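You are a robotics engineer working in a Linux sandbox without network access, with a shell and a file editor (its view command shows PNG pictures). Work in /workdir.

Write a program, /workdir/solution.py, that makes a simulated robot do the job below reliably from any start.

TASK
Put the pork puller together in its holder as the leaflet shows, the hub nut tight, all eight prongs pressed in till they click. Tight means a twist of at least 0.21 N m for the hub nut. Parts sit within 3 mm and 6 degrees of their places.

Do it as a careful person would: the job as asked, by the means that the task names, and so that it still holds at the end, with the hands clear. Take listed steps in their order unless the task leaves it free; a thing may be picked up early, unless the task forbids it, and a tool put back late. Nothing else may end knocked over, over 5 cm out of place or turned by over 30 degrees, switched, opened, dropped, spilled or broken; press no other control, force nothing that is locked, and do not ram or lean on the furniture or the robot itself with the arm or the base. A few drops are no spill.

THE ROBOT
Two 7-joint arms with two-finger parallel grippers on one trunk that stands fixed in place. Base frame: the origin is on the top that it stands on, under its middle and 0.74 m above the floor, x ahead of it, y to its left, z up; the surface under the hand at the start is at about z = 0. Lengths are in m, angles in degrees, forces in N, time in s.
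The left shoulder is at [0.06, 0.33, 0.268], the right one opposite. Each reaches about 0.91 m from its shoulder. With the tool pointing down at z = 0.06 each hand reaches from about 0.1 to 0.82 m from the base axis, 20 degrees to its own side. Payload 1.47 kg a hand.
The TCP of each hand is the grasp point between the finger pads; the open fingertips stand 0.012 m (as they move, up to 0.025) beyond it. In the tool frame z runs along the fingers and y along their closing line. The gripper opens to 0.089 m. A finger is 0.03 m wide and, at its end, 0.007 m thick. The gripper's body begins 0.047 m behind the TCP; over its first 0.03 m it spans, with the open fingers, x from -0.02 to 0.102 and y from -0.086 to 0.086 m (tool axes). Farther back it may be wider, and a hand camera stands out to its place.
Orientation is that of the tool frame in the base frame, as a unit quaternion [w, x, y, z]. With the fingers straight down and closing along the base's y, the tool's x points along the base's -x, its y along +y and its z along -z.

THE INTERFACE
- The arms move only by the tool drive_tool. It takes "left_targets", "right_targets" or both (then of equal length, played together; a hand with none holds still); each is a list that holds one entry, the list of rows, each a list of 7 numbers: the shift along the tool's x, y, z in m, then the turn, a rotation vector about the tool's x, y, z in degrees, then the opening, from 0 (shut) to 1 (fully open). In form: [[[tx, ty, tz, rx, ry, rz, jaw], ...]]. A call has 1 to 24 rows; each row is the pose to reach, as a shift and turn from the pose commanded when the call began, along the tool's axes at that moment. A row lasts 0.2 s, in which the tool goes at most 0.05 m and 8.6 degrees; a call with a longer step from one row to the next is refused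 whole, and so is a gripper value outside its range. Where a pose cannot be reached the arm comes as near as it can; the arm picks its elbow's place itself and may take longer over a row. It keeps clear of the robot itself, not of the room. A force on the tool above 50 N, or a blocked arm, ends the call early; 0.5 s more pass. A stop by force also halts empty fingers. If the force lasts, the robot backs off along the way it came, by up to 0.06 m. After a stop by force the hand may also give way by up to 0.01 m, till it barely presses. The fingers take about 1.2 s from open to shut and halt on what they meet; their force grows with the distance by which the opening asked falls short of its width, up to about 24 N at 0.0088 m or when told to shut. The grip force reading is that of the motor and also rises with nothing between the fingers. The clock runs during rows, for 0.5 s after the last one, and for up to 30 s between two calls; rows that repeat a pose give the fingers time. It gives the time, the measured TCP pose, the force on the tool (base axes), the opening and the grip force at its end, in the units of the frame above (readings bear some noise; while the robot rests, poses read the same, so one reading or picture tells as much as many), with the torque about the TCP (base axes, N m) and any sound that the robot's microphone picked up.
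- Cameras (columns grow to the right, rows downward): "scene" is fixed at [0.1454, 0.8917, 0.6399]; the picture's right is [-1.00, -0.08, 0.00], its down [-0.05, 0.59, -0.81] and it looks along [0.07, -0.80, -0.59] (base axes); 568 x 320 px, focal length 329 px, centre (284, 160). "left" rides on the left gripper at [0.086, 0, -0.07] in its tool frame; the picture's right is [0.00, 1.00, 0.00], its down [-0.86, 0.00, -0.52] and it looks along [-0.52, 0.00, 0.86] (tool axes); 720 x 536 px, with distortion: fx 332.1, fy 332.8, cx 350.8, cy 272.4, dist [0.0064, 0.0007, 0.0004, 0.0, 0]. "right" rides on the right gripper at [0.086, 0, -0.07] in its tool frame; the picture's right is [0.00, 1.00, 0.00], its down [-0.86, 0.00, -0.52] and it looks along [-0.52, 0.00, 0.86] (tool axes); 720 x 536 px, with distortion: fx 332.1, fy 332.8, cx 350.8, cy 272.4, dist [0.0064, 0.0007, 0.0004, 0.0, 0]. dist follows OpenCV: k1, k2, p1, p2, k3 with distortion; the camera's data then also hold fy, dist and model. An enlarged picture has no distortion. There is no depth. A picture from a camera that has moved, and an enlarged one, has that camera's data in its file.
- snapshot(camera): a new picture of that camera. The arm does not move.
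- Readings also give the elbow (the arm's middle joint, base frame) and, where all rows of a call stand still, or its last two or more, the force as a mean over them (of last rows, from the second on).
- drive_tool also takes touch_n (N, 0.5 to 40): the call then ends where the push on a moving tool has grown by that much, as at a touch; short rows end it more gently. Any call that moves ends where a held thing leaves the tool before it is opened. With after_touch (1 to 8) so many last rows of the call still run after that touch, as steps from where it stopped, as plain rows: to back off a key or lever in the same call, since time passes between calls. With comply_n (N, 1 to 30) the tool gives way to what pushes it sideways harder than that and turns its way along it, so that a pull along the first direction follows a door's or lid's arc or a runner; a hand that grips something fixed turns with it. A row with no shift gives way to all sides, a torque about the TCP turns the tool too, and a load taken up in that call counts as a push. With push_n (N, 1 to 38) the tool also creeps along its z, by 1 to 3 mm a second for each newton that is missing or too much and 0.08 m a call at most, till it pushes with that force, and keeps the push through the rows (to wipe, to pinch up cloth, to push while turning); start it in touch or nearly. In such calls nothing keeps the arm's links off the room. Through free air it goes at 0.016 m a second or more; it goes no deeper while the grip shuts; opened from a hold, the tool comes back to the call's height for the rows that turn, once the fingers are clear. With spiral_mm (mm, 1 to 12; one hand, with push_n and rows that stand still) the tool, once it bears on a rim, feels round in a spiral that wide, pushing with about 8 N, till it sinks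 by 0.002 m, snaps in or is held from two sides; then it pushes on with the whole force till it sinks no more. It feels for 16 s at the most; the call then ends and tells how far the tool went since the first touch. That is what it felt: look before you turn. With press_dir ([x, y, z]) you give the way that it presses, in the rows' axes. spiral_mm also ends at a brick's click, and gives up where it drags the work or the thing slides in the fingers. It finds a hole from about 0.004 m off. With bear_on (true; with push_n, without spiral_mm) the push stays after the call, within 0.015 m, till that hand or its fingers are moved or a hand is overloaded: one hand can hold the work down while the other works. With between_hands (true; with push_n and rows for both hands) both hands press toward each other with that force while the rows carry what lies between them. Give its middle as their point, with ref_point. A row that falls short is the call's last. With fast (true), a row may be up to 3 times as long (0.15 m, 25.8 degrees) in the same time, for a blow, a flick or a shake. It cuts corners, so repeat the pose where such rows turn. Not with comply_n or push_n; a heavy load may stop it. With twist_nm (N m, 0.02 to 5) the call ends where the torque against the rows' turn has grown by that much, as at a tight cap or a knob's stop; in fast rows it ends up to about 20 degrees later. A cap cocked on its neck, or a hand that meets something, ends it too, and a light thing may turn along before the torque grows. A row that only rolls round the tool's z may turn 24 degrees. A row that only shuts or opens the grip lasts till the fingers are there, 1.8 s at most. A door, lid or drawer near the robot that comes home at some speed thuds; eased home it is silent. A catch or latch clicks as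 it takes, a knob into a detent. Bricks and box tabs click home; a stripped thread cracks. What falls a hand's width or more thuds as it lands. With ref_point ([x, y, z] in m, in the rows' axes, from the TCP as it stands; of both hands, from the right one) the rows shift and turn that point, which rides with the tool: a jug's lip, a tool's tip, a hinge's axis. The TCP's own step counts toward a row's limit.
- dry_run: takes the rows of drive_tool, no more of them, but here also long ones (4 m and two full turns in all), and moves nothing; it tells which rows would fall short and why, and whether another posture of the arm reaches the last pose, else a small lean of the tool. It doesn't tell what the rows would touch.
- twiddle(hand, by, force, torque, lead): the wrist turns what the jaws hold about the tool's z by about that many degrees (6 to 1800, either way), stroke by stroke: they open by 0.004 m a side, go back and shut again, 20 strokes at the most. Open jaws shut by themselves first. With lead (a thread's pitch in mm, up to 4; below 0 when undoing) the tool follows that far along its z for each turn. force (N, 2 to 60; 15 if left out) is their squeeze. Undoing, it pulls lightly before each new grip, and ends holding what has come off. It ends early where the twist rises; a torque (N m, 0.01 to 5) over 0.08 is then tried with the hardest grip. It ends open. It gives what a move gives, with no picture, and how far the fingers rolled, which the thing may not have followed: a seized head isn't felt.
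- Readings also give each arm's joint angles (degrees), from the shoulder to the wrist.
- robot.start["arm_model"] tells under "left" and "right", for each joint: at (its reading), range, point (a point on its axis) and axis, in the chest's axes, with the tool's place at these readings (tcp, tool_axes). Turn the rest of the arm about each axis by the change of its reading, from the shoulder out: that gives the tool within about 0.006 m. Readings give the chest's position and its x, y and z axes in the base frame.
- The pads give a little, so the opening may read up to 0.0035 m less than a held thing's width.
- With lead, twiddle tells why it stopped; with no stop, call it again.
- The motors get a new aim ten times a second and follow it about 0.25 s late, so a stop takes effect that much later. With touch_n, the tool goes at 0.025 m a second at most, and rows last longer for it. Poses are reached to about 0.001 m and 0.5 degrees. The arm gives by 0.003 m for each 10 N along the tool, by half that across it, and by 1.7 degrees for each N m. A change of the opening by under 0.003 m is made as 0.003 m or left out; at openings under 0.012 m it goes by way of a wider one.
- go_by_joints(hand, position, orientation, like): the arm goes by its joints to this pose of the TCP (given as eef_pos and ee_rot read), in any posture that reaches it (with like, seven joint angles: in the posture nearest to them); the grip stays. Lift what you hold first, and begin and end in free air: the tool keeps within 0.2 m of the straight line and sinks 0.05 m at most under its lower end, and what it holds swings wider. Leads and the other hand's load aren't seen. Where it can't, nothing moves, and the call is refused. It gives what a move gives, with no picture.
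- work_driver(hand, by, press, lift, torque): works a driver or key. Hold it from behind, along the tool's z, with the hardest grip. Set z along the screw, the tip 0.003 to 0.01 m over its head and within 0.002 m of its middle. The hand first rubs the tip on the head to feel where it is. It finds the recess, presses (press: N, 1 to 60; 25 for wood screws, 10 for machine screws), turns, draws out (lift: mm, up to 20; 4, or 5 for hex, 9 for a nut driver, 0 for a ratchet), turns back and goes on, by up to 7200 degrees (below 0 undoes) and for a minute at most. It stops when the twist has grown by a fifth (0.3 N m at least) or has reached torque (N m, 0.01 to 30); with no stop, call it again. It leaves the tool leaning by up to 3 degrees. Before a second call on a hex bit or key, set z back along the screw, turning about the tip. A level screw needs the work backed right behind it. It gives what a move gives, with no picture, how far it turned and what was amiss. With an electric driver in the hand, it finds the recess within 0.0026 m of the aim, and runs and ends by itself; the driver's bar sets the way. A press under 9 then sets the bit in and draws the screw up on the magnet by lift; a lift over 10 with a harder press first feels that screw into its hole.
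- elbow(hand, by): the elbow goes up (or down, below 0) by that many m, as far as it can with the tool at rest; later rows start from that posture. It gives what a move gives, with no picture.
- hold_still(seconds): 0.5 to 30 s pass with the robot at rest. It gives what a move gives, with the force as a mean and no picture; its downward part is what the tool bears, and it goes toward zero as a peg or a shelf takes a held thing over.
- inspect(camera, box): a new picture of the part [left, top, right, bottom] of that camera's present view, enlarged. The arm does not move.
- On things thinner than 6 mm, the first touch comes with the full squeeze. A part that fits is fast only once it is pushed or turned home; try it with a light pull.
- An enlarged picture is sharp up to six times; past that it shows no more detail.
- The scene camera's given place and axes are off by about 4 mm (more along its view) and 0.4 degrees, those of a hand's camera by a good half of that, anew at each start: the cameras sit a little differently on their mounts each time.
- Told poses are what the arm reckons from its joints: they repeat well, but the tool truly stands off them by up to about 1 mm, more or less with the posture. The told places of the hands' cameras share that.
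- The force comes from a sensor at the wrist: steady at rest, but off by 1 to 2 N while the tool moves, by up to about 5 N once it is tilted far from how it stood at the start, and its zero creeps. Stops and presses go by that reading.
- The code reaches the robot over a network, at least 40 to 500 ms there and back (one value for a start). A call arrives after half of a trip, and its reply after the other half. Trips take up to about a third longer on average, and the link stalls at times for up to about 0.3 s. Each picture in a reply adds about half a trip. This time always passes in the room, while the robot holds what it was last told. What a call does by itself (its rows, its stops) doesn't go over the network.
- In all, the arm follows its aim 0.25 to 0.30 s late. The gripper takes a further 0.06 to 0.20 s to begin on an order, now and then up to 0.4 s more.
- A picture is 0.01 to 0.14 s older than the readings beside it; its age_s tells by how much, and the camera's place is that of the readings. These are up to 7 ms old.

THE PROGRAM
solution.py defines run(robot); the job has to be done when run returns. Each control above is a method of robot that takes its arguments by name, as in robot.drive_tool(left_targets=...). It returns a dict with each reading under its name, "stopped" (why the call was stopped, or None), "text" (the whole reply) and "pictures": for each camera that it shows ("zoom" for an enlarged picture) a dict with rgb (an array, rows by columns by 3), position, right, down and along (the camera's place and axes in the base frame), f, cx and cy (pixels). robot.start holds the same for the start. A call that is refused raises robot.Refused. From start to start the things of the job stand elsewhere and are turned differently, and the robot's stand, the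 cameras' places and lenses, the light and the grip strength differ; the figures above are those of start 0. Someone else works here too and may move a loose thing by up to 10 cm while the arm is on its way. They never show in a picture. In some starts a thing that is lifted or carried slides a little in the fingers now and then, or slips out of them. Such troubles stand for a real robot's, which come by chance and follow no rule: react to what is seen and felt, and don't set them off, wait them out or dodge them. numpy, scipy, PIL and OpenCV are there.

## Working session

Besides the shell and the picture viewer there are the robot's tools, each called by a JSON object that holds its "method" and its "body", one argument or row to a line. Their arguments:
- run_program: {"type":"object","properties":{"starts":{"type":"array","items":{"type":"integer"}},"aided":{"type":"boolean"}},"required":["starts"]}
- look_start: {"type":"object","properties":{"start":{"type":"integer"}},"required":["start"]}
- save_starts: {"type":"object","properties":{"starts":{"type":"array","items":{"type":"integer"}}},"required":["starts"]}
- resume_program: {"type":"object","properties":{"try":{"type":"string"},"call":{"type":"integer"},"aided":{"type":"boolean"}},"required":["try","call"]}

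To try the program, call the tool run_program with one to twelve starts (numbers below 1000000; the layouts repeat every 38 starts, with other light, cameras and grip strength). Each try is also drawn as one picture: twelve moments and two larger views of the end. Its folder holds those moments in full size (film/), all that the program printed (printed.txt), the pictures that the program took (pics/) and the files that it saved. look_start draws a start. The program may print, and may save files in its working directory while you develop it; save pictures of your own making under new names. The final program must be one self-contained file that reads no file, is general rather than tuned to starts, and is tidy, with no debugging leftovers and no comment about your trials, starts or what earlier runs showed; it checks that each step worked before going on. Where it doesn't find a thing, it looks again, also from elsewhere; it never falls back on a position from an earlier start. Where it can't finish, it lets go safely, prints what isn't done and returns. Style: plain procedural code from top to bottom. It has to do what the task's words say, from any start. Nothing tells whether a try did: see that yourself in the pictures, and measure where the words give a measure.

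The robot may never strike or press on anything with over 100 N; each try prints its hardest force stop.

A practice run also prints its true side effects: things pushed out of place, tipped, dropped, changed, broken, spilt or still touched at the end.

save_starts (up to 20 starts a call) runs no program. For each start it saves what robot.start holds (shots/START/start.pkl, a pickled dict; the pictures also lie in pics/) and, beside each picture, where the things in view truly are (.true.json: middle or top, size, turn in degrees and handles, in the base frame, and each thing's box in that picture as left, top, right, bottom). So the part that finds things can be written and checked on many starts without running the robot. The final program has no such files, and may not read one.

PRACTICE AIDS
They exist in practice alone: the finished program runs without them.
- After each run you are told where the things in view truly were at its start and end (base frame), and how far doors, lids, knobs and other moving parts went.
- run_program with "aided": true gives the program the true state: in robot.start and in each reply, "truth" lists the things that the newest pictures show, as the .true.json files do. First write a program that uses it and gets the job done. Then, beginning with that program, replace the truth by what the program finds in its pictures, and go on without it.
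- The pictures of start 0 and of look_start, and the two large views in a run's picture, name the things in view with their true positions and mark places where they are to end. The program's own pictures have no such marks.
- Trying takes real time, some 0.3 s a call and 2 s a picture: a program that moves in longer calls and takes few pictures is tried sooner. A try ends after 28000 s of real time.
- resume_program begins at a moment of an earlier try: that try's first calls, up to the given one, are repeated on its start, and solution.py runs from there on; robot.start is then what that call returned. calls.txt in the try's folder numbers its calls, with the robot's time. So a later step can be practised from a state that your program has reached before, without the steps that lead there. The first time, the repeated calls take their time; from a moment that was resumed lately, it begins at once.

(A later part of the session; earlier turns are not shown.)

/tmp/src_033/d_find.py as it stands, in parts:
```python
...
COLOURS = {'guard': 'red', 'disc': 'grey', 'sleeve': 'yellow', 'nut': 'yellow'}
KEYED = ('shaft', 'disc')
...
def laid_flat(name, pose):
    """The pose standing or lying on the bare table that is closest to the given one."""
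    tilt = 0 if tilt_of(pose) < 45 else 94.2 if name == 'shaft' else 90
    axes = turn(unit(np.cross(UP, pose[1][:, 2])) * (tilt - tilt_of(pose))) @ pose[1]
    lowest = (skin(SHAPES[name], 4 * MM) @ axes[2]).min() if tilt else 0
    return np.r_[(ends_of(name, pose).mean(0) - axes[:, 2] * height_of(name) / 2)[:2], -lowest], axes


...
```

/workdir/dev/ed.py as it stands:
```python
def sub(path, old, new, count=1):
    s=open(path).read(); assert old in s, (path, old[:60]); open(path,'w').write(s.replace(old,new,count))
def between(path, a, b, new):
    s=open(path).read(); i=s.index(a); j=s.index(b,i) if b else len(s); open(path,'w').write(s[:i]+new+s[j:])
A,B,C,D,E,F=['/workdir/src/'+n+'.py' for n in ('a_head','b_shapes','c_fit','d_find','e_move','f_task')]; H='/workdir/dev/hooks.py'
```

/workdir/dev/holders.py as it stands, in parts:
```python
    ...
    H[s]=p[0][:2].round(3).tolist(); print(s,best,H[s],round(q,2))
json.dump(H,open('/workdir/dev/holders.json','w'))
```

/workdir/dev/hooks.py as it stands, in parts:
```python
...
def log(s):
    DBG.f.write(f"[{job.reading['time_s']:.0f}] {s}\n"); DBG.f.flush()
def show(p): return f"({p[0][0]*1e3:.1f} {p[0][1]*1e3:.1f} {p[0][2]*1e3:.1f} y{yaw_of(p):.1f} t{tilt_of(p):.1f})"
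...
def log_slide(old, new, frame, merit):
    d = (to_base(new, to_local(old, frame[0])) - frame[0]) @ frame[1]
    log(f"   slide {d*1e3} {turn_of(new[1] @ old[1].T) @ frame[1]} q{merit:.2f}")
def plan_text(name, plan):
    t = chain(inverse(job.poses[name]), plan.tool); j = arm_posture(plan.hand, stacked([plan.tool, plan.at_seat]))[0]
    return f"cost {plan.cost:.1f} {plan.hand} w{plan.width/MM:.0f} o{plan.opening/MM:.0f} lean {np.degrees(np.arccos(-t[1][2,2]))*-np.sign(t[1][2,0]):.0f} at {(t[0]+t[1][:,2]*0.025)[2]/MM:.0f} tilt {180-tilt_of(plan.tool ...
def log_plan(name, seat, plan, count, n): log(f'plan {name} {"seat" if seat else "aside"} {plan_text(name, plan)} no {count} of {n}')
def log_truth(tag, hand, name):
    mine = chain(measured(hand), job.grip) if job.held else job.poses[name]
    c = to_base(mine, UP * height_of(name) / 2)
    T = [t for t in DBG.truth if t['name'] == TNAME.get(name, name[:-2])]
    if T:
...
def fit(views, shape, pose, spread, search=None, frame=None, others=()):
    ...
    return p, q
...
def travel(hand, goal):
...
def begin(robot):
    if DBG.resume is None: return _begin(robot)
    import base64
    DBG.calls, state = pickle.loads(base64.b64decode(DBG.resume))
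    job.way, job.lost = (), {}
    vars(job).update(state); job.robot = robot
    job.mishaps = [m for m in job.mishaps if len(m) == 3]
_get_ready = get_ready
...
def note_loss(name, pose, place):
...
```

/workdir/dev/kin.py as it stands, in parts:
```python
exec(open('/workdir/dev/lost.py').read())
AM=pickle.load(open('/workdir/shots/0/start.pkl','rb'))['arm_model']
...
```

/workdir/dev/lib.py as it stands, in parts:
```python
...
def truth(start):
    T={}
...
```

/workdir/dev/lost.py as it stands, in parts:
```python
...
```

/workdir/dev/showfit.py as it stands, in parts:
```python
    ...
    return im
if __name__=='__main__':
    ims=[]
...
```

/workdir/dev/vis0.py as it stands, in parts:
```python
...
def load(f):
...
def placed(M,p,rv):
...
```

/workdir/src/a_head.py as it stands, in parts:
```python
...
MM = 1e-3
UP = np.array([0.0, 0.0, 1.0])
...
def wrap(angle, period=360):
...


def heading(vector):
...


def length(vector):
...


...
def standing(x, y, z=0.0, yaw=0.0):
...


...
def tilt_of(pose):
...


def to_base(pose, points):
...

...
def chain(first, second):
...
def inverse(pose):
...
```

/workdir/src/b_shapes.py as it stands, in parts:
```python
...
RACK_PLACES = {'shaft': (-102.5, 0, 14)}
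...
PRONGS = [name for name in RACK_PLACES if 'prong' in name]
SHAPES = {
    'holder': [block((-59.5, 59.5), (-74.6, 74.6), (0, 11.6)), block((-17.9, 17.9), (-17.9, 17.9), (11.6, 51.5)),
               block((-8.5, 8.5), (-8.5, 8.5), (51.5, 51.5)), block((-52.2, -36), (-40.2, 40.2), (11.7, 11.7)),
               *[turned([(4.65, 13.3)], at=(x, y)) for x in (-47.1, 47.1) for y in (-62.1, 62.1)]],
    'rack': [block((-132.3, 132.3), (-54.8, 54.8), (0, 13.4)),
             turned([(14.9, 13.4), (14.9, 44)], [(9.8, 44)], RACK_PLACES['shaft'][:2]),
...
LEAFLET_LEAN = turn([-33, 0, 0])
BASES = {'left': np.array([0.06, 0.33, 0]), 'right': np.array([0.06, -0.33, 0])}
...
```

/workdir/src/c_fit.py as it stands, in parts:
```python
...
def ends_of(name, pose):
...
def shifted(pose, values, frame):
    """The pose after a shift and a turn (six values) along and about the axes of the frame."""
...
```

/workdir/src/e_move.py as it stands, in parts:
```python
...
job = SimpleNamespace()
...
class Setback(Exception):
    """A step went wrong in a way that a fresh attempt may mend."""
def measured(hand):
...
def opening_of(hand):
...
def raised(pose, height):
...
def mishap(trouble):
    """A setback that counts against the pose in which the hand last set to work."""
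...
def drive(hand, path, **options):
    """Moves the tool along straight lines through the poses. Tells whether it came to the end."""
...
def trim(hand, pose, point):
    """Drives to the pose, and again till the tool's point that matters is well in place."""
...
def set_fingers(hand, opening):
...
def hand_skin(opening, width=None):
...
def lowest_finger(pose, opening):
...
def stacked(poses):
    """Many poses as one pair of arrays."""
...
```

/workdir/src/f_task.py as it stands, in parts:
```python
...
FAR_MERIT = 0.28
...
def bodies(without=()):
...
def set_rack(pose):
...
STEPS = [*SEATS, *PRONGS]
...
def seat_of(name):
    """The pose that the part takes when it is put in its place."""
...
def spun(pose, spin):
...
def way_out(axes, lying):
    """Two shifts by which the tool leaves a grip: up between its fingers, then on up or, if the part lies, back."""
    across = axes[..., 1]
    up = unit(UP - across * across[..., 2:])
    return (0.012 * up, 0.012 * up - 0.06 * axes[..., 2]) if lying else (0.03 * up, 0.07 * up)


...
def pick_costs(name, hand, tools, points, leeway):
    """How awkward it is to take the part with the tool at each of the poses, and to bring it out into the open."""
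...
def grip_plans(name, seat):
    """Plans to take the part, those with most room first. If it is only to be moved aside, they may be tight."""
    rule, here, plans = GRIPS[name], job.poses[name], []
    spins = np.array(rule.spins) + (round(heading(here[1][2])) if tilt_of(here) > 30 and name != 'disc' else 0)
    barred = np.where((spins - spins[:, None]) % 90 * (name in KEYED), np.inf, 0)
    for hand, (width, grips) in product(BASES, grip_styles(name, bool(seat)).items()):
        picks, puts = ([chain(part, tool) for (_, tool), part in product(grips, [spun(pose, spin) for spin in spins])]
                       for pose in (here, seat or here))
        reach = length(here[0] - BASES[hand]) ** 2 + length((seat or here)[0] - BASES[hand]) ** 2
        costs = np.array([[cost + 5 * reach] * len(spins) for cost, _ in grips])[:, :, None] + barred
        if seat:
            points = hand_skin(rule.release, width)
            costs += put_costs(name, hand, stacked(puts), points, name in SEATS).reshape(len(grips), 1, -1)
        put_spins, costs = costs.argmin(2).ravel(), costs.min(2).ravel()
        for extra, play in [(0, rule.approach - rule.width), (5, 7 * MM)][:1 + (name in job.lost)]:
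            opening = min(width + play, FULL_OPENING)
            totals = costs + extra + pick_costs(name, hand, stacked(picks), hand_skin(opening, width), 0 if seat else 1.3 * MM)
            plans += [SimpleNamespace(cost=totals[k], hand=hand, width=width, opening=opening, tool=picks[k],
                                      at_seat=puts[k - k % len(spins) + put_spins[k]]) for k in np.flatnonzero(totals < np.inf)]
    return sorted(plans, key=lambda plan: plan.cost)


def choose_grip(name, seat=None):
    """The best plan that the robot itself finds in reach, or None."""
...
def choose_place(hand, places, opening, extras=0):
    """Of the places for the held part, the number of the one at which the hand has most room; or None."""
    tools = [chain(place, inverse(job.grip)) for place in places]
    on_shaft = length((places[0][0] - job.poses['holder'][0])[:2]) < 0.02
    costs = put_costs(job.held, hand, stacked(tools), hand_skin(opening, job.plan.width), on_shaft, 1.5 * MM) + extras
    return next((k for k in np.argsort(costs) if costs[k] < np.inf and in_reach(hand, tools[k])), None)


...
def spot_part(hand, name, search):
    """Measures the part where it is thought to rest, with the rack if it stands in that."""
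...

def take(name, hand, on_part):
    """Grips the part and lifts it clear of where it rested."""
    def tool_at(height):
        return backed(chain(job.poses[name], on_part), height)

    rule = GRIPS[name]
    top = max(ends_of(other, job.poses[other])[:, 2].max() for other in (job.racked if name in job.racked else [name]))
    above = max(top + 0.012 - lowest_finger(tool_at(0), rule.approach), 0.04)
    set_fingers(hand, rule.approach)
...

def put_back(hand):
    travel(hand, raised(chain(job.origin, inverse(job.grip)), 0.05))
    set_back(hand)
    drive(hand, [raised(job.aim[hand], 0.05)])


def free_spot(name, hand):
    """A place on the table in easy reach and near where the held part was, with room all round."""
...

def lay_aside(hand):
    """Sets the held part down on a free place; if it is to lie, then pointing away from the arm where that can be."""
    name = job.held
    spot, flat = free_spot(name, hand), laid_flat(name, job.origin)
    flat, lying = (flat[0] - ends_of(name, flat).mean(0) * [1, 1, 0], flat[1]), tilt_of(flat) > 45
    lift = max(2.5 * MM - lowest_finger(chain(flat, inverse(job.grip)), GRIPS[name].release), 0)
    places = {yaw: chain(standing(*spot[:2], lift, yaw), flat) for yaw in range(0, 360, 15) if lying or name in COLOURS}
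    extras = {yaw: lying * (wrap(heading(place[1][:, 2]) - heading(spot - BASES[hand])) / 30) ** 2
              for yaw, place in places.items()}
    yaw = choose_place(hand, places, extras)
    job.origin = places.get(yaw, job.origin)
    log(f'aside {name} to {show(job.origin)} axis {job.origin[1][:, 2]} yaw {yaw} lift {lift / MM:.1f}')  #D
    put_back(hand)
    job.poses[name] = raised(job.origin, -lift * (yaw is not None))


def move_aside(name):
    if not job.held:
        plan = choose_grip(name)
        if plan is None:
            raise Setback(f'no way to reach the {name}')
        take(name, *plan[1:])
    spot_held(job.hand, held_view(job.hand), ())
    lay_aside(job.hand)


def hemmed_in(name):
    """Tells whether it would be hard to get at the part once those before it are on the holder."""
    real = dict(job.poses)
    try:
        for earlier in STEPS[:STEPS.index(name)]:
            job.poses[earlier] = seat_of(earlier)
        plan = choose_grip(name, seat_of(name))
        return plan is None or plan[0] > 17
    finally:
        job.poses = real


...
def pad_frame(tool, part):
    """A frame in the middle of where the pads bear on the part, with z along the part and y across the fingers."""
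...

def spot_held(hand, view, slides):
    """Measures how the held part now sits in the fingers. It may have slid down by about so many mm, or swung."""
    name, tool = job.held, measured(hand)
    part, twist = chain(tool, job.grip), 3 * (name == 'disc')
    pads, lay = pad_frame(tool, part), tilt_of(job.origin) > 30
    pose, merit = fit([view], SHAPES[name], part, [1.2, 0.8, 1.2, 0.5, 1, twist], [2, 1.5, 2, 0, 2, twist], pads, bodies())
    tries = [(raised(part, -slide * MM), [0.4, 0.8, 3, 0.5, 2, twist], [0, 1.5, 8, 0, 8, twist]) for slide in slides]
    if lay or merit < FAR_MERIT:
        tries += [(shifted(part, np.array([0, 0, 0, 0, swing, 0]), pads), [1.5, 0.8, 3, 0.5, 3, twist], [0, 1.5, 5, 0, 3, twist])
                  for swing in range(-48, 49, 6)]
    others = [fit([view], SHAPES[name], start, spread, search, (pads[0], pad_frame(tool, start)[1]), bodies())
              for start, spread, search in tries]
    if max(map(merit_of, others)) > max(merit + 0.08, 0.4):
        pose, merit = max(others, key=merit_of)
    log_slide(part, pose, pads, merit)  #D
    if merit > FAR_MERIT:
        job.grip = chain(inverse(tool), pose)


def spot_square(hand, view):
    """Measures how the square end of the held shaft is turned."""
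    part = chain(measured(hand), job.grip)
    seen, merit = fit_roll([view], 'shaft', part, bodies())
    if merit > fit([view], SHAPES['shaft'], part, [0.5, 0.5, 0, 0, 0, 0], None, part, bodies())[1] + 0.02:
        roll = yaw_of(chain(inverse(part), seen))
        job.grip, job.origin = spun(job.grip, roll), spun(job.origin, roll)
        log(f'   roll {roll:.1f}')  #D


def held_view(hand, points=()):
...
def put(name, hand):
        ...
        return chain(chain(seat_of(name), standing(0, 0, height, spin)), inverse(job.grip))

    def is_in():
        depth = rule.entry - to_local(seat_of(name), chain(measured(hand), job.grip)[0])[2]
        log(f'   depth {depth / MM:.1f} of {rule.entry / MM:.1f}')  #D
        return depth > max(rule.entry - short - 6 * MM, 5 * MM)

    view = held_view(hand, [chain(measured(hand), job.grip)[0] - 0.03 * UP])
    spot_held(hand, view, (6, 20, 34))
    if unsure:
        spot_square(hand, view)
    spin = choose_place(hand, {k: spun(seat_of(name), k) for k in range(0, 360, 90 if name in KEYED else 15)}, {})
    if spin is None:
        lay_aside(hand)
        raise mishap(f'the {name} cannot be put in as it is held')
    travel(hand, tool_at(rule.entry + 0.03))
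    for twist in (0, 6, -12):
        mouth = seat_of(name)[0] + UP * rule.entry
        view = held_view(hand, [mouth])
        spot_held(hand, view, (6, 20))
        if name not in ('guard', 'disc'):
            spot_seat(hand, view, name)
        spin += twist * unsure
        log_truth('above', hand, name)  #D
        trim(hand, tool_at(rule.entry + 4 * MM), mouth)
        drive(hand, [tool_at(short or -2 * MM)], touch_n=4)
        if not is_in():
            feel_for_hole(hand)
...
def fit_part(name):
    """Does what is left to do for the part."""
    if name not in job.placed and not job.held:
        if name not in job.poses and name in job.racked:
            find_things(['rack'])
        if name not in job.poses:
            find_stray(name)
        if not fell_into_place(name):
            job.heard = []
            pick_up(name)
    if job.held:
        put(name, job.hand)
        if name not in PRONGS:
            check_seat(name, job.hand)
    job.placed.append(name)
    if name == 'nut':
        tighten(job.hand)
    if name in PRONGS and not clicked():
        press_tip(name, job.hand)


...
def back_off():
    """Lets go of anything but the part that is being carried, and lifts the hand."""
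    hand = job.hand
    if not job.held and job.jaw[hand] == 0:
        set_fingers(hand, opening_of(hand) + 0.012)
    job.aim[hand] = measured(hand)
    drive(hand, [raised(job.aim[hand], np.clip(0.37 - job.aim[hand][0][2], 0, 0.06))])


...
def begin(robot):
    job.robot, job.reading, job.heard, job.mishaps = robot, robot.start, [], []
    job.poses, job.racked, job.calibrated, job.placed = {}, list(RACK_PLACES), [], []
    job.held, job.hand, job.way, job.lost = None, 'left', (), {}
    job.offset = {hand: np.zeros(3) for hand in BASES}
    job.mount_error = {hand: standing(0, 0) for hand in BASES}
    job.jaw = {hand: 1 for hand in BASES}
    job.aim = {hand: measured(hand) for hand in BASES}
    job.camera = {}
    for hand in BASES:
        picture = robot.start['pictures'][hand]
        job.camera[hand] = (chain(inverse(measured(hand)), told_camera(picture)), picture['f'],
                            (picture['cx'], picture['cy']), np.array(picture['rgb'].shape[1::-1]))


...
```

```bash
cd /workdir && python3 - <<'E'
exec(open('dev/ed.py').read())
sub(F,"hand_skin(opening, job.plan.width)","hand_skin(opening, job.width)")
sub(F,"else (0.03 * up, 0.07 * up)","else (0.04 * up, 0.07 * up)")
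between(F,'def take(','def put_back','''def shut_on(name, plan):
    """With the open fingers round the part, measures it once more and grips it."""
    hand = plan.hand
    spot_part(hand, name, 3)
    tool = chain(job.poses[name], plan.on_part)
    if length(tool[0] - measured(hand)[0]) > 0.8 * MM:
        trim(hand, tool, to_base(tool, 0.02 * UP))
    set_fingers(hand, 0)
    job.width, job.opening = opening_of(hand), plan.opening
    if not (5 * MM if name in PRONGS else plan.width - 3.5 * MM) < job.width < plan.width + 3.5 * MM:
        raise mishap(f'the fingers did not close on the {name}')
    job.held, job.origin = name, job.poses.pop(name)
    job.grip = chain(inverse(measured(hand)), job.origin)
    job.grip[0][1] -= ends_of(name, job.grip)[:, 1].mean()
    job.racked = [other for other in job.racked if other != name]
    log_truth('gripped', hand, name)  #D


def take(name, plan):
    """Grips the part and brings it out into the open. Where that fails, the hand comes out by the same way."""
    hand, shifts = plan.hand, way_out(plan.tool[1], tilt_of(job.poses[name]) > 30)
    set_fingers(hand, plan.opening)
    travel(hand, (plan.tool[0] + shifts[1], plan.tool[1]))
    spot_part(hand, name, 12)
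    tool = chain(job.poses[name], plan.on_part)
    if pick_costs(name, hand, stacked([tool]), hand_skin(plan.opening, plan.width), 1.6 * MM)[0] == np.inf:
        raise Setback(f'the {name} needs another grip')
    near, far = ((tool[0] + shift, tool[1]) for shift in shifts)
    trim(hand, far, to_base(far, 0.02 * UP))
    try:
        if not drive(hand, [near, tool], touch_n=4):
            raise mishap(f'the fingers did not get down to the {name}')
        shut_on(name, plan)
        drive(hand, [near], touch_n=15)
        if opening_of(hand) < job.width - 1.5 * MM:
            set_back(hand)
            note_loss(name, job.poses.pop(name), job.origin[0])
            raise mishap(f'the {name} slid through the fingers')
        drive(hand, [far], touch_n=15)
    except Setback:
        set_fingers(hand, plan.opening)
        for pose in (near, far):
            drive(hand, [pose], touch_n=6)
        raise


def set_back(hand):
    """Lowers the held part, which is over the place that it came from, till it rests, and lets go."""
    name = job.held
    drive(hand, [chain(job.origin, inverse(job.grip))], touch_n=3)
    job.held, job.poses[name] = None, job.origin
    set_fingers(hand, job.opening)


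''')
sub(F,'''plans += [SimpleNamespace(cost=totals[k], hand=hand, width=width, opening=opening, tool=picks[k],
                                      at_seat=puts[k - k % len(spins) + put_spins[k]]) for k in np.flatnonzero(totals < np.inf)]''',
'''plans += [SimpleNamespace(cost=totals[k], hand=hand, width=width, opening=opening, tool=picks[k],
                                      on_part=chain(inverse(here), picks[k]), at_seat=puts[k - k % len(spins) + put_spins[k]])
                      for k in np.flatnonzero(totals < np.inf)]''')
between(F,'def lay_aside','def hemmed_in','''def lay_aside(hand):
    """Sets the held part down on a free place; if it is to lie, then pointing away from the arm where that can be."""
    name = job.held
    spot, flat = free_spot(name, hand), laid_flat(name, job.origin)
    flat, lying = (flat[0] - ends_of(name, flat).mean(0) * [1, 1, 0], flat[1]), tilt_of(flat) > 45
    flat = spun(flat, lying * (heading(flat[1][2]) - heading(-job.grip[1][2])))
    lift = max(2.5 * MM - lowest_finger(chain(flat, inverse(job.grip)), job.width), 0)
    places = [chain(standing(*spot[:2], lift, yaw), flat) for yaw in range(0, 360, 15)]
    askew = np.array([wrap(heading(place[1][:, 2]) - heading(spot - BASES[hand])) for place in places])
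    best = choose_place(hand, places, job.opening, lying * (askew / 30) ** 2) if lying or name in COLOURS else None
    if best is not None:
        job.origin = places[best]
    log(f'aside {name} to {show(job.origin)} axis {job.origin[1][:, 2]} no {best} lift {lift / MM:.1f}')  #D
    put_back(hand)
    job.poses[name] = raised(job.origin, -lift * (best is not None))


def move_aside(name):
    if not job.held:
        plan = choose_grip(name)
        if plan is None:
            raise Setback(f'no way to reach the {name}')
        take(name, plan)
    spot_held(job.hand, held_view(job.hand))
    lay_aside(job.hand)


''')
sub(F,"plan is None or plan[0] > 17","plan is None or plan.cost > 17")
between(F,'def spot_held','def spot_square','''def spot_held(hand, view):
    """Measures how the held part now sits in the fingers. It may have slid down or swung, unless held by its ends."""
    name, tool = job.held, measured(hand)
    if abs(job.grip[1][1, 2]) > 0.7:
        return
    part, twist = chain(tool, job.grip), 3 * (name == 'disc')
    pads, lay = pad_frame(tool, part), tilt_of(job.origin) > 30
    pose, merit = fit([view], SHAPES[name], part, [1.2, 0.8, 1.2, 0.5, 1, twist], [2, 1.5, 2, 0, 2, twist], pads, bodies())
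    tries = [(raised(part, -slide * MM), [0.4, 0.8, 3, 0.5, 2, twist], [0, 1.5, 8, 0, 8, twist]) for slide in (6, 20, 34)]
    if lay or merit < FAR_MERIT:
        tries += [(shifted(part, np.array([0, 0, 0, 0, swing, 0]), pads), [1.5, 0.8, 3, 0.5, 3, twist], [0, 1.5, 5, 0, 3, twist])
                  for swing in range(-48, 49, 6)]
    others = [fit([view], SHAPES[name], start, spread, search, (pads[0], pad_frame(tool, start)[1]), bodies())
              for start, spread, search in tries]
    if max(map(merit_of, others)) > max(merit + 0.08, 0.4):
        pose, merit = max(others, key=merit_of)
    log_slide(part, pose, pads, merit)  #D
    if merit > FAR_MERIT:
        job.grip = chain(inverse(tool), pose)


''')
sub(F,"spot_held(hand, view, (6, 20, 34))","spot_held(hand, view)")
sub(F,"spot_held(hand, view, (6, 20))","spot_held(hand, view)")
sub(F,'''    spin = choose_place(hand, {k: spun(seat_of(name), k) for k in range(0, 360, 90 if name in KEYED else 15)}, {})
    if spin is None:
        lay_aside(hand)
        raise mishap(f'the {name} cannot be put in as it is held')
''','''    spins = range(0, 360, 90 if name in KEYED else 15)
    best = choose_place(hand, [spun(seat_of(name), spin) for spin in spins], rule.release)
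    if best is None:
        lay_aside(hand)
        raise Setback(f'the {name} cannot be put in as it is held')
    spin = spins[best]
''')
sub(F,"take(name, *plan[1:])","take(name, plan)")
sub(F,"job.held, job.hand, job.way, job.lost = None, 'left', (), {}","job.held, job.hand, job.goal, job.lost = None, 'left', None, {}")
sub(F,"drive(hand, [raised(job.aim[hand], np.clip(0.37 - job.aim[hand][0][2], 0, 0.06))])","drive(hand, [raised(job.aim[hand], np.clip(0.37 - job.aim[hand][0][2], 0, 0.06))], touch_n=10)")
sub(F,"    job.placed.append(name)\n","    job.placed.append(name)\n    job.mishaps = []\n")
sub(H,"    job.way, job.lost = (), {}\n","    job.goal, job.lost = None, {}\n")
sub(H,"[m for m in job.mishaps if len(m) == 3]","[m for m in job.mishaps if len(m) == 2]")
E
cat > dev/plans.py <<'E'
import sys
exec(open('/workdir/dev/lost.py').read())
h=open('/workdir/dev/hooks.py').read(); exec(h[h.index('def plan_text'):h.index('def log_plan')])
HOLD=json.load(open('/workdir/dev/holders.json'))
def setup(start):
    T=truth(start)
    job.poses={}; job.racked=list(RACK_PLACES); job.mishaps=[]; job.lost={}
    for k,n in NAMES.items():
        if n not in T: print(start,'missing',n); continue
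        c=T[n]['centre']; job.poses[k]=standing(c[0],c[1],0,T[n]['yaw'])
    l=job.poses.get('leaflet',standing(0.6,0,0,-90)); job.poses['leaflet']=(l[0]-l[1][:,1]*0.087,l[1]@LEAFLET_LEAN)
    if 'rack' in job.poses: set_rack(job.poses['rack'])
    job.poses['holder']=standing(*HOLD[str(start)])
def place(name):
    job.poses[name]=seat_of(name)
    if name in job.racked: job.racked.remove(name)
if __name__=='__main__':
    for s in map(int,sys.argv[1:]) if sys.argv[1:] else range(38):
        setup(s); out=f'{s:2d} '; t=time.process_time()
        for name in STEPS:
            if name not in job.poses: out+='| ? '; place(name); continue
            P=grip_plans(name,seat_of(name))
            if P: p=P[0]; lean=180-tilt_of(p.tool); out+=f'|{name[0]}{name[-1]} {p.hand[0].upper()}{p.cost:.0f}'+(f' l{lean:.0f}' if lean>1 else '')
            else: out+=f'| {name} NONE {job.poses[name][0][:2]}'
            place(name)
        print(out,f'{time.process_time()-t:.0f}s',flush=True)
E
(python3 dev/plans.py $(seq 0 18) > /tmp/pa.txt & python3 dev/plans.py $(seq 19 37) > /tmp/pb.txt; wait); cat /tmp/pa.txt /tmp/pb.txt
```

```text
 0 |st R1|gd L7|se L5|dc L17 l24|nt L11|s1 R20|s2 R28 l12|s3 R32 l12|s4 R38 l24|l1 R12|l2 R12|l3 R12|l4 L19 l10 11s
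 1 |st L1|gd L9|se L4|dc L6|nt L11|s1 R23|s2 L26|s3 R36 l12|s4 R41 l24|l1 L11|l2 L11|l3 L13|l4 L19 l10 10s
 2 |st R6 l12|gd R8|se R4|dc R11 l10|nt R10|s1 R28 l12|s2 R24|s3 R23|s4 R18|l1 R12|l2 R11|l3 R12|l4 R12 9s
3 missing prong disc
 3 |st L1|gd L11 l12|se L5| ? |nt R17 l10|s1 L20|s2 L23|s3 R24|s4 L19|l1 L12|l2 L12|l3 R12|l4 R13 12s
 4 |st R6 l12|gd R7|se R4|dc R6|nt R10|s1 R33 l12|s2 R28 l12|s3 R22|s4 R18|l1 R18 l12|l2 R11|l3 R11|l4 R12 8s
 5 |st R7 l12|gd L7|se R5|dc L7| nut NONE [ 0.33 -0.01]|s1 R40 l12|s2 R28 l12|s3 R23|s4 R19|l1 R19 l12|l2 R12|l3 R11|l4 R12 9s
 6 |st R1|gd R7|se R5|dc L7|nt L11|s1 R21|s2 R23|s3 R23|s4 R19|l1 R12|l2 R12|l3 R11|l4 R12 12s
 7 |st R1|gd L19 l24|se L5|dc L6|nt R11|s1 R20|s2 R23|s3 R23|s4 R18|l1 R11|l2 R12|l3 R12|l4 R12 12s
 8 |st R7 l12|gd R6|se R5|dc L12 l12|nt R11|s1 R32 l12|s2 R28 l12|s3 R22|s4 R18|l1 R16|l2 R12|l3 R11|l4 R12 9s
 9 |st R1|gd R6|se L10 l10|dc L17 l24|nt R11|s1 R20|s2 R23|s3 R23|s4 R19|l1 R11|l2 R12|l3 R11|l4 R12 10s
10 |st R1|gd R7|se R5|dc L17 l24|nt L11|s1 R36 l35|s2 R49 l24|s3 R55 l24|s4 R36 l35|l1 L18|l2 R19 l12|l3 R20 l12|l4 R18 l12 10s
11 missing drying rack
11 | ? |gd R6|se R5|dc L12 l12|nt R11| ? | ? | ? | ? | ? | ? | ? | ?  1s
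12 missing spacer sleeve
12 |st R1|gd R6| ? |dc L18 l24|nt R10|s1 R30 l12|s2 R32 l12|s3 R30 l12|s4 R23 l12|l1 R12|l2 R13|l3 R11|l4 R12 9s
13 missing drying rack
13 | ? |gd R6|se L5|dc L16 l12|nt R10| ? | ? | ? | ? | ? | ? | ? | ?  1s
14 |st L1|gd L10|se L4|dc L6|nt L10|s1 L19|s2 L24|s3 L25|s4 L19|l1 L11|l2 L11|l3 L12|l4 L12 10s
15 |st L2|gd L11 l12|se L6|dc L11 l12|nt L11|s1 L20|s2 L38|s3 L25|s4 L19|l1 L11|l2 L12|l3 L13|l4 R13 10s
16 |st L1|gd L11 l12|se L13 l10|dc L6|nt R32 l20|s1 L20|s2 L27|s3 L27|s4 R28 l12|l1 L11|l2 L11|l3 L12|l4 L17 l10 9s
17 missing drying rack
17 | ? |gd L26 l24|se L4|dc L6|nt L10| ? | ? | ? | ? | ? | ? | ? | ?  1s
18 |st L1|gd L10|se L4|dc L6|nt L10|s1 L20|s2 L24|s3 L24|s4 L18|l1 L11|l2 L11|l3 L12|l4 L13 10s
19 |st L1|gd L11 l12|se L4|dc L11 l12|nt L11|s1 L20|s2 L34 l12|s3 L24|s4 R28 l10|l1 L12|l2 L12|l3 L12|l4 L14 11s
20 |st R1|gd R6|se R5|dc L7|nt L16 l10|s1 R20|s2 R23|s3 R23|s4 R19|l1 R12|l2 R12|l3 R11|l4 R12 11s
21 |st L1|gd L7|se L27 l45|dc L6|nt L10|s1 L19|s2 L28|s3 L31|s4 L21|l1 L11|l2 L11|l3 L11|l4 L12 10s
22 |st L1|gd L11 l12|se L4|dc L6|nt L33 l35|s1 L20|s2 L24|s3 L24|s4 L19|l1 L11|l2 L11|l3 L12|l4 L13 10s
23 missing drying rack
23 | ? |gd R7|se R5|dc L17 l24|nt L12| ? | ? | ? | ? | ? | ? | ? | ?  1s
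24 |st R1|gd R7|se L5|dc L10|nt L11|s1 R20|s2 R23|s3 R24|s4 R21|l1 R11|l2 R12|l3 R11|l4 R12 10s
25 missing prong disc
25 |st L1|gd L7|se L6| ? |nt L10|s1 R21|s2 L24|s3 R36 l12|s4 R39 l24|l1 L12|l2 L12|l3 L13|l4 R19 l12 10s
26 |st R1|gd R7|se L5|dc L17 l24|nt L15 l10|s1 L26|s2 R23|s3 R23|s4 R19|l1 R11|l2 R12|l3 R11|l4 R12 11s
27 |st L1|gd L11 l12|se L5|dc L11 l12|nt L10|s1 L20|s2 L25|s3 R35 l20|s4 R37 l35|l1 L12|l2 L12|l3 R18 l12|l4 R26 l24 10s
28 |st R1|gd R12 l12|se R5|dc R8|nt R24 l10|s1 R19|s2 R24|s3 R32|s4 R18|l1 R11|l2 R12|l3 R12|l4 R12 9s
29 missing prong disc
29 |st L2|gd L6|se L32 l45| ? |nt L11|s1 L21|s2 L24|s3 R24|s4 R19|l1 L12|l2 L12|l3 R12|l4 R13 11s
30 |st R1|gd R6|se L5|dc L7|nt R11|s1 R20|s2 R25|s3 R30 l12|s4 R24 l12|l1 R11|l2 R12|l3 R11|l4 R12 11s
31 |st L1|gd L7|se L4|dc L6|nt L10|s1 L19|s2 L25|s3 L26|s4 L19|l1 L11|l2 L11|l3 L11|l4 L12 10s
32 |st L1|gd L11 l12|se L4|dc L6|nt L10|s1 L20|s2 R25|s3 L29|s4 R36 l12|l1 L11|l2 L11|l3 L13|l4 R21 l12 10s
33 |st R7 l12|gd R7|se L5|dc L7|nt L22 l24|s1 R45 l24|s2 R39 l12|s3 R30 l12|s4 R23 l12|l1 R19 l12|l2 R19 l12|l3 R11|l4 R12 9s
34 |st R3|gd R7|se R5|dc L13 l12|nt R10|s1 R27 l12|s2 R28 l12|s3 R25|s4 R18|l1 R11|l2 R12|l3 R12|l4 R12 8s
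35 |st R2|gd R8|se L5|dc L11 l12|nt L11|s1 R20|s2 R24|s3 R23|s4 R19|l1 R12|l2 R12|l3 R12|l4 R12 11s
36 |st R7 l12|gd R7|se R4|dc R6|nt R10|s1 R30 l12|s2 R24|s3 R23|s4 R18|l1 R18 l12|l2 R11|l3 R12|l4 R12 8s
37 missing hub nut
37 |st R2|gd L6|se L5|dc L6| ? |s1 R20|s2 R24|s3 R23|s4 R19|l1 R12|l2 R12|l3 R12|l4 R13 9s
```

```bash
cd /workdir; ls; wc -l src/*.py dev/hooks.py; cat dev/build.sh
```

```text
dev
pics
runs
shots
solution.py
src
start0
   88 src/a_head.py
   54 src/b_shapes.py
  273 src/c_fit.py
  274 src/d_find.py
  335 src/e_move.py
  882 src/f_task.py
  112 dev/hooks.py
 2018 total
cd /workdir
if [ "$1" = final ]; then cat src/*.py | grep -v '#D$' > solution.py; else cat src/*.py dev/hooks.py > solution.py; fi
python3 -c "import ast;ast.parse(open('solution.py').read())"
```

```bash
cd /workdir; cat src/a_head.py src/b_shapes.py
```

```text
"""Assembles the pork puller in its holder: shaft, guard, sleeve, disc, nut, short and long prongs.

The hand cameras find the parts by colour and measure them by fitting the outlines of their shapes.
A pose is a pair (position, axes); shapes are written in mm, everything else is in m and degrees.
"""
from itertools import product
from types import SimpleNamespace

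import cv2
import numpy as np
from scipy.optimize import least_squares
from scipy.spatial.transform import Rotation

MM = 1e-3
UP = np.array([0.0, 0.0, 1.0])


# ---------------------------------------------------------------- geometry

def turn(vector):
    return Rotation.from_rotvec(vector, degrees=True).as_matrix()


def turn_of(axes):
    return Rotation.from_matrix(axes).as_rotvec(degrees=True)


def wrap(angle, period=360):
    return (angle + period / 2) % period - period / 2


def heading(vector):
    return np.degrees(np.arctan2(vector[1], vector[0]))


def length(vector):
    return np.linalg.norm(vector, axis=-1)


def unit(vector):
    return vector / np.maximum(length(vector), 1e-9)[..., None]


def standing(x, y, z=0.0, yaw=0.0):
    return np.array([x, y, z], float), turn(UP * yaw)


def yaw_of(pose):
    return heading(pose[1][:, 0])


def tilt_of(pose):
    return np.degrees(np.arccos(np.clip(pose[1][2, 2], -1, 1)))


def to_base(pose, points):
    return np.asarray(points) @ pose[1].T + pose[0]


def to_local(pose, points):
    return (np.asarray(points) - pose[0]) @ pose[1]


def chain(first, second):
    return to_base(first, second[0]), first[1] @ second[1]


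def inverse(pose):
    return -pose[0] @ pose[1], pose[1].T


# ---------------------------------------------------------------- shapes

def turned(outer, inner=(), at=(0, 0)):
    """A round solid, given by (radius, height) points of its outside and of its bore."""
    return dict(at=np.array([*at, 0]) * MM, outer=np.array(outer) * MM, inner=np.array(inner).reshape(-1, 2) * MM)


def block(x, y, z):
    low, high = np.array([x, y, z]).T * MM
    return dict(low=low, high=high)


def set_at(shape, place):
    """The shape moved by so many mm."""
    return [{key: value + np.array(place) * MM if key in ('at', 'low', 'high') else value for key, value in solid.items()}
            for solid in shape]


def prong_shape(height):
    return [turned([(3.9, 0), (4.5, 0.6), (4.5, 10), (6, 10), (6, height - 14), (2.9, height - 0.9), (0, height)])]


def around(radius, angle):
    return radius * np.cos(np.radians(angle)), radius * np.sin(np.radians(angle))


SOCKETS = {'short': [around(39, 45 + 90 * k) for k in range(4)], 'long': [around(56, 90 * k) for k in range(4)]}
RACK_PLACES = {'shaft': (-102.5, 0, 14)}
RACK_PLACES.update({f'{kind} prong {k + 1}': (48.1 * k - 37.4, y, 15)
                    for kind, y in (('short', -30.1), ('long', 30.1)) for k in range(4)})
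PRONGS = [name for name in RACK_PLACES if 'prong' in name]
SHAPES = {
    'holder': [block((-59.5, 59.5), (-74.6, 74.6), (0, 11.6)), block((-17.9, 17.9), (-17.9, 17.9), (11.6, 51.5)),
               block((-8.5, 8.5), (-8.5, 8.5), (51.5, 51.5)), block((-52.2, -36), (-40.2, 40.2), (11.7, 11.7)),
               *[turned([(4.65, 13.3)], at=(x, y)) for x in (-47.1, 47.1) for y in (-62.1, 62.1)]],
    'rack': [block((-132.3, 132.3), (-54.8, 54.8), (0, 13.4)),
             turned([(14.9, 13.4), (14.9, 44)], [(9.8, 44)], RACK_PLACES['shaft'][:2]),
             *[turned([(9.4, 13.4), (9.4, 24.6)], at=RACK_PLACES[name][:2]) for name in PRONGS]],
    'leaflet': [block((-210, 210), (0, 0), (0, 320))],
    'shaft': [block((-6, 6), (-6, 6), (1.5, 44.5)),
              turned([(6, 44.5), (6, 50), (12, 50), (12, 58), (6, 58), (6, 137.8), (4, 140.5), (4, 154), (3, 156)])],
    'guard': [turned([(16, 3.3), (16, 22)], [(6.4, 22)]),
              turned([(78, 0), (78, 9.3)], [(6.4, 0), (6.4, 3.3), (75, 3.3), (75, 9.3)])],
    'sleeve': [turned([(12, 0), (12, 36)], [(7.4, 0), (6.4, 1), (6.4, 35), (7.4, 36)])],
    'disc': [turned([(68, 0), (68, 5), (14, 5), (14, 24)], [(6.4, 0), (6.4, 24)]),
             *[turned([(9, 5), (9, 16)], [(5, 14.5), (5.8, 16)], at) for ring in SOCKETS.values() for at in ring]],
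    'nut': [turned([(14, 0), (14, 18)], [(4.3, 0), (4.3, 18)])],
    **{name: prong_shape(56 if 'short' in name else 78) for name in PRONGS},
}
LEAFLET_LEAN = turn([-33, 0, 0])
BASES = {'left': np.array([0.06, 0.33, 0]), 'right': np.array([0.06, -0.33, 0])}
ARM_BASE = [turned([(64, 0), (64, 12), (50, 12), (50, 170), (65, 170), (65, 340)])]
IDLE_ARM = [turned([(135, 120), (135, 650)])]
MAST = [turned([(62, 0), (62, 150)]), block((-250, 10), (-45, 45), (0, 700))]
HAND_BODY = [block((-24, 29), (-55, 55), (-80, -47)), block((-39, 39), (-55, 55), (-160, -80)),
             block((-60, -39), (-22, 22), (-126, -83)), block((39, 73), (-6, 6), (-130, -92)),
             block((73, 102), (-15, 15), (-103, -66)), block((102, 112), (-15, 15), (-98, -73))]
TRUNK = [(MAST, standing(0, 0)), *[(ARM_BASE, standing(*base)) for base in BASES.values()]]


def fingertip(opening):
    """How far the fingertips stand beyond the TCP at this opening."""
    return 0.025 - 0.013 * ((opening - 0.015) / 0.074) ** 2


def finger_shape(opening, width=None):
    """The fingers at the opening, pads first; with a width, all the room that they take as they shut on it."""
    inner, gap, tip = np.array([(width or opening) / 2, opening / 2, fingertip(width or opening)]) / MM
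    layers = ((16, 7.5, 46, 0), (9, 15, 46, 9), (15, 22, 72, 42), (9, 38, 72, 51), (8, 54, 92, 62))
    return [block((-half, half), sorted((side * inner, side * (gap + thick))), (tip - back, tip - front))
            for half, thick, back, front in layers for side in (-1, 1)]
```

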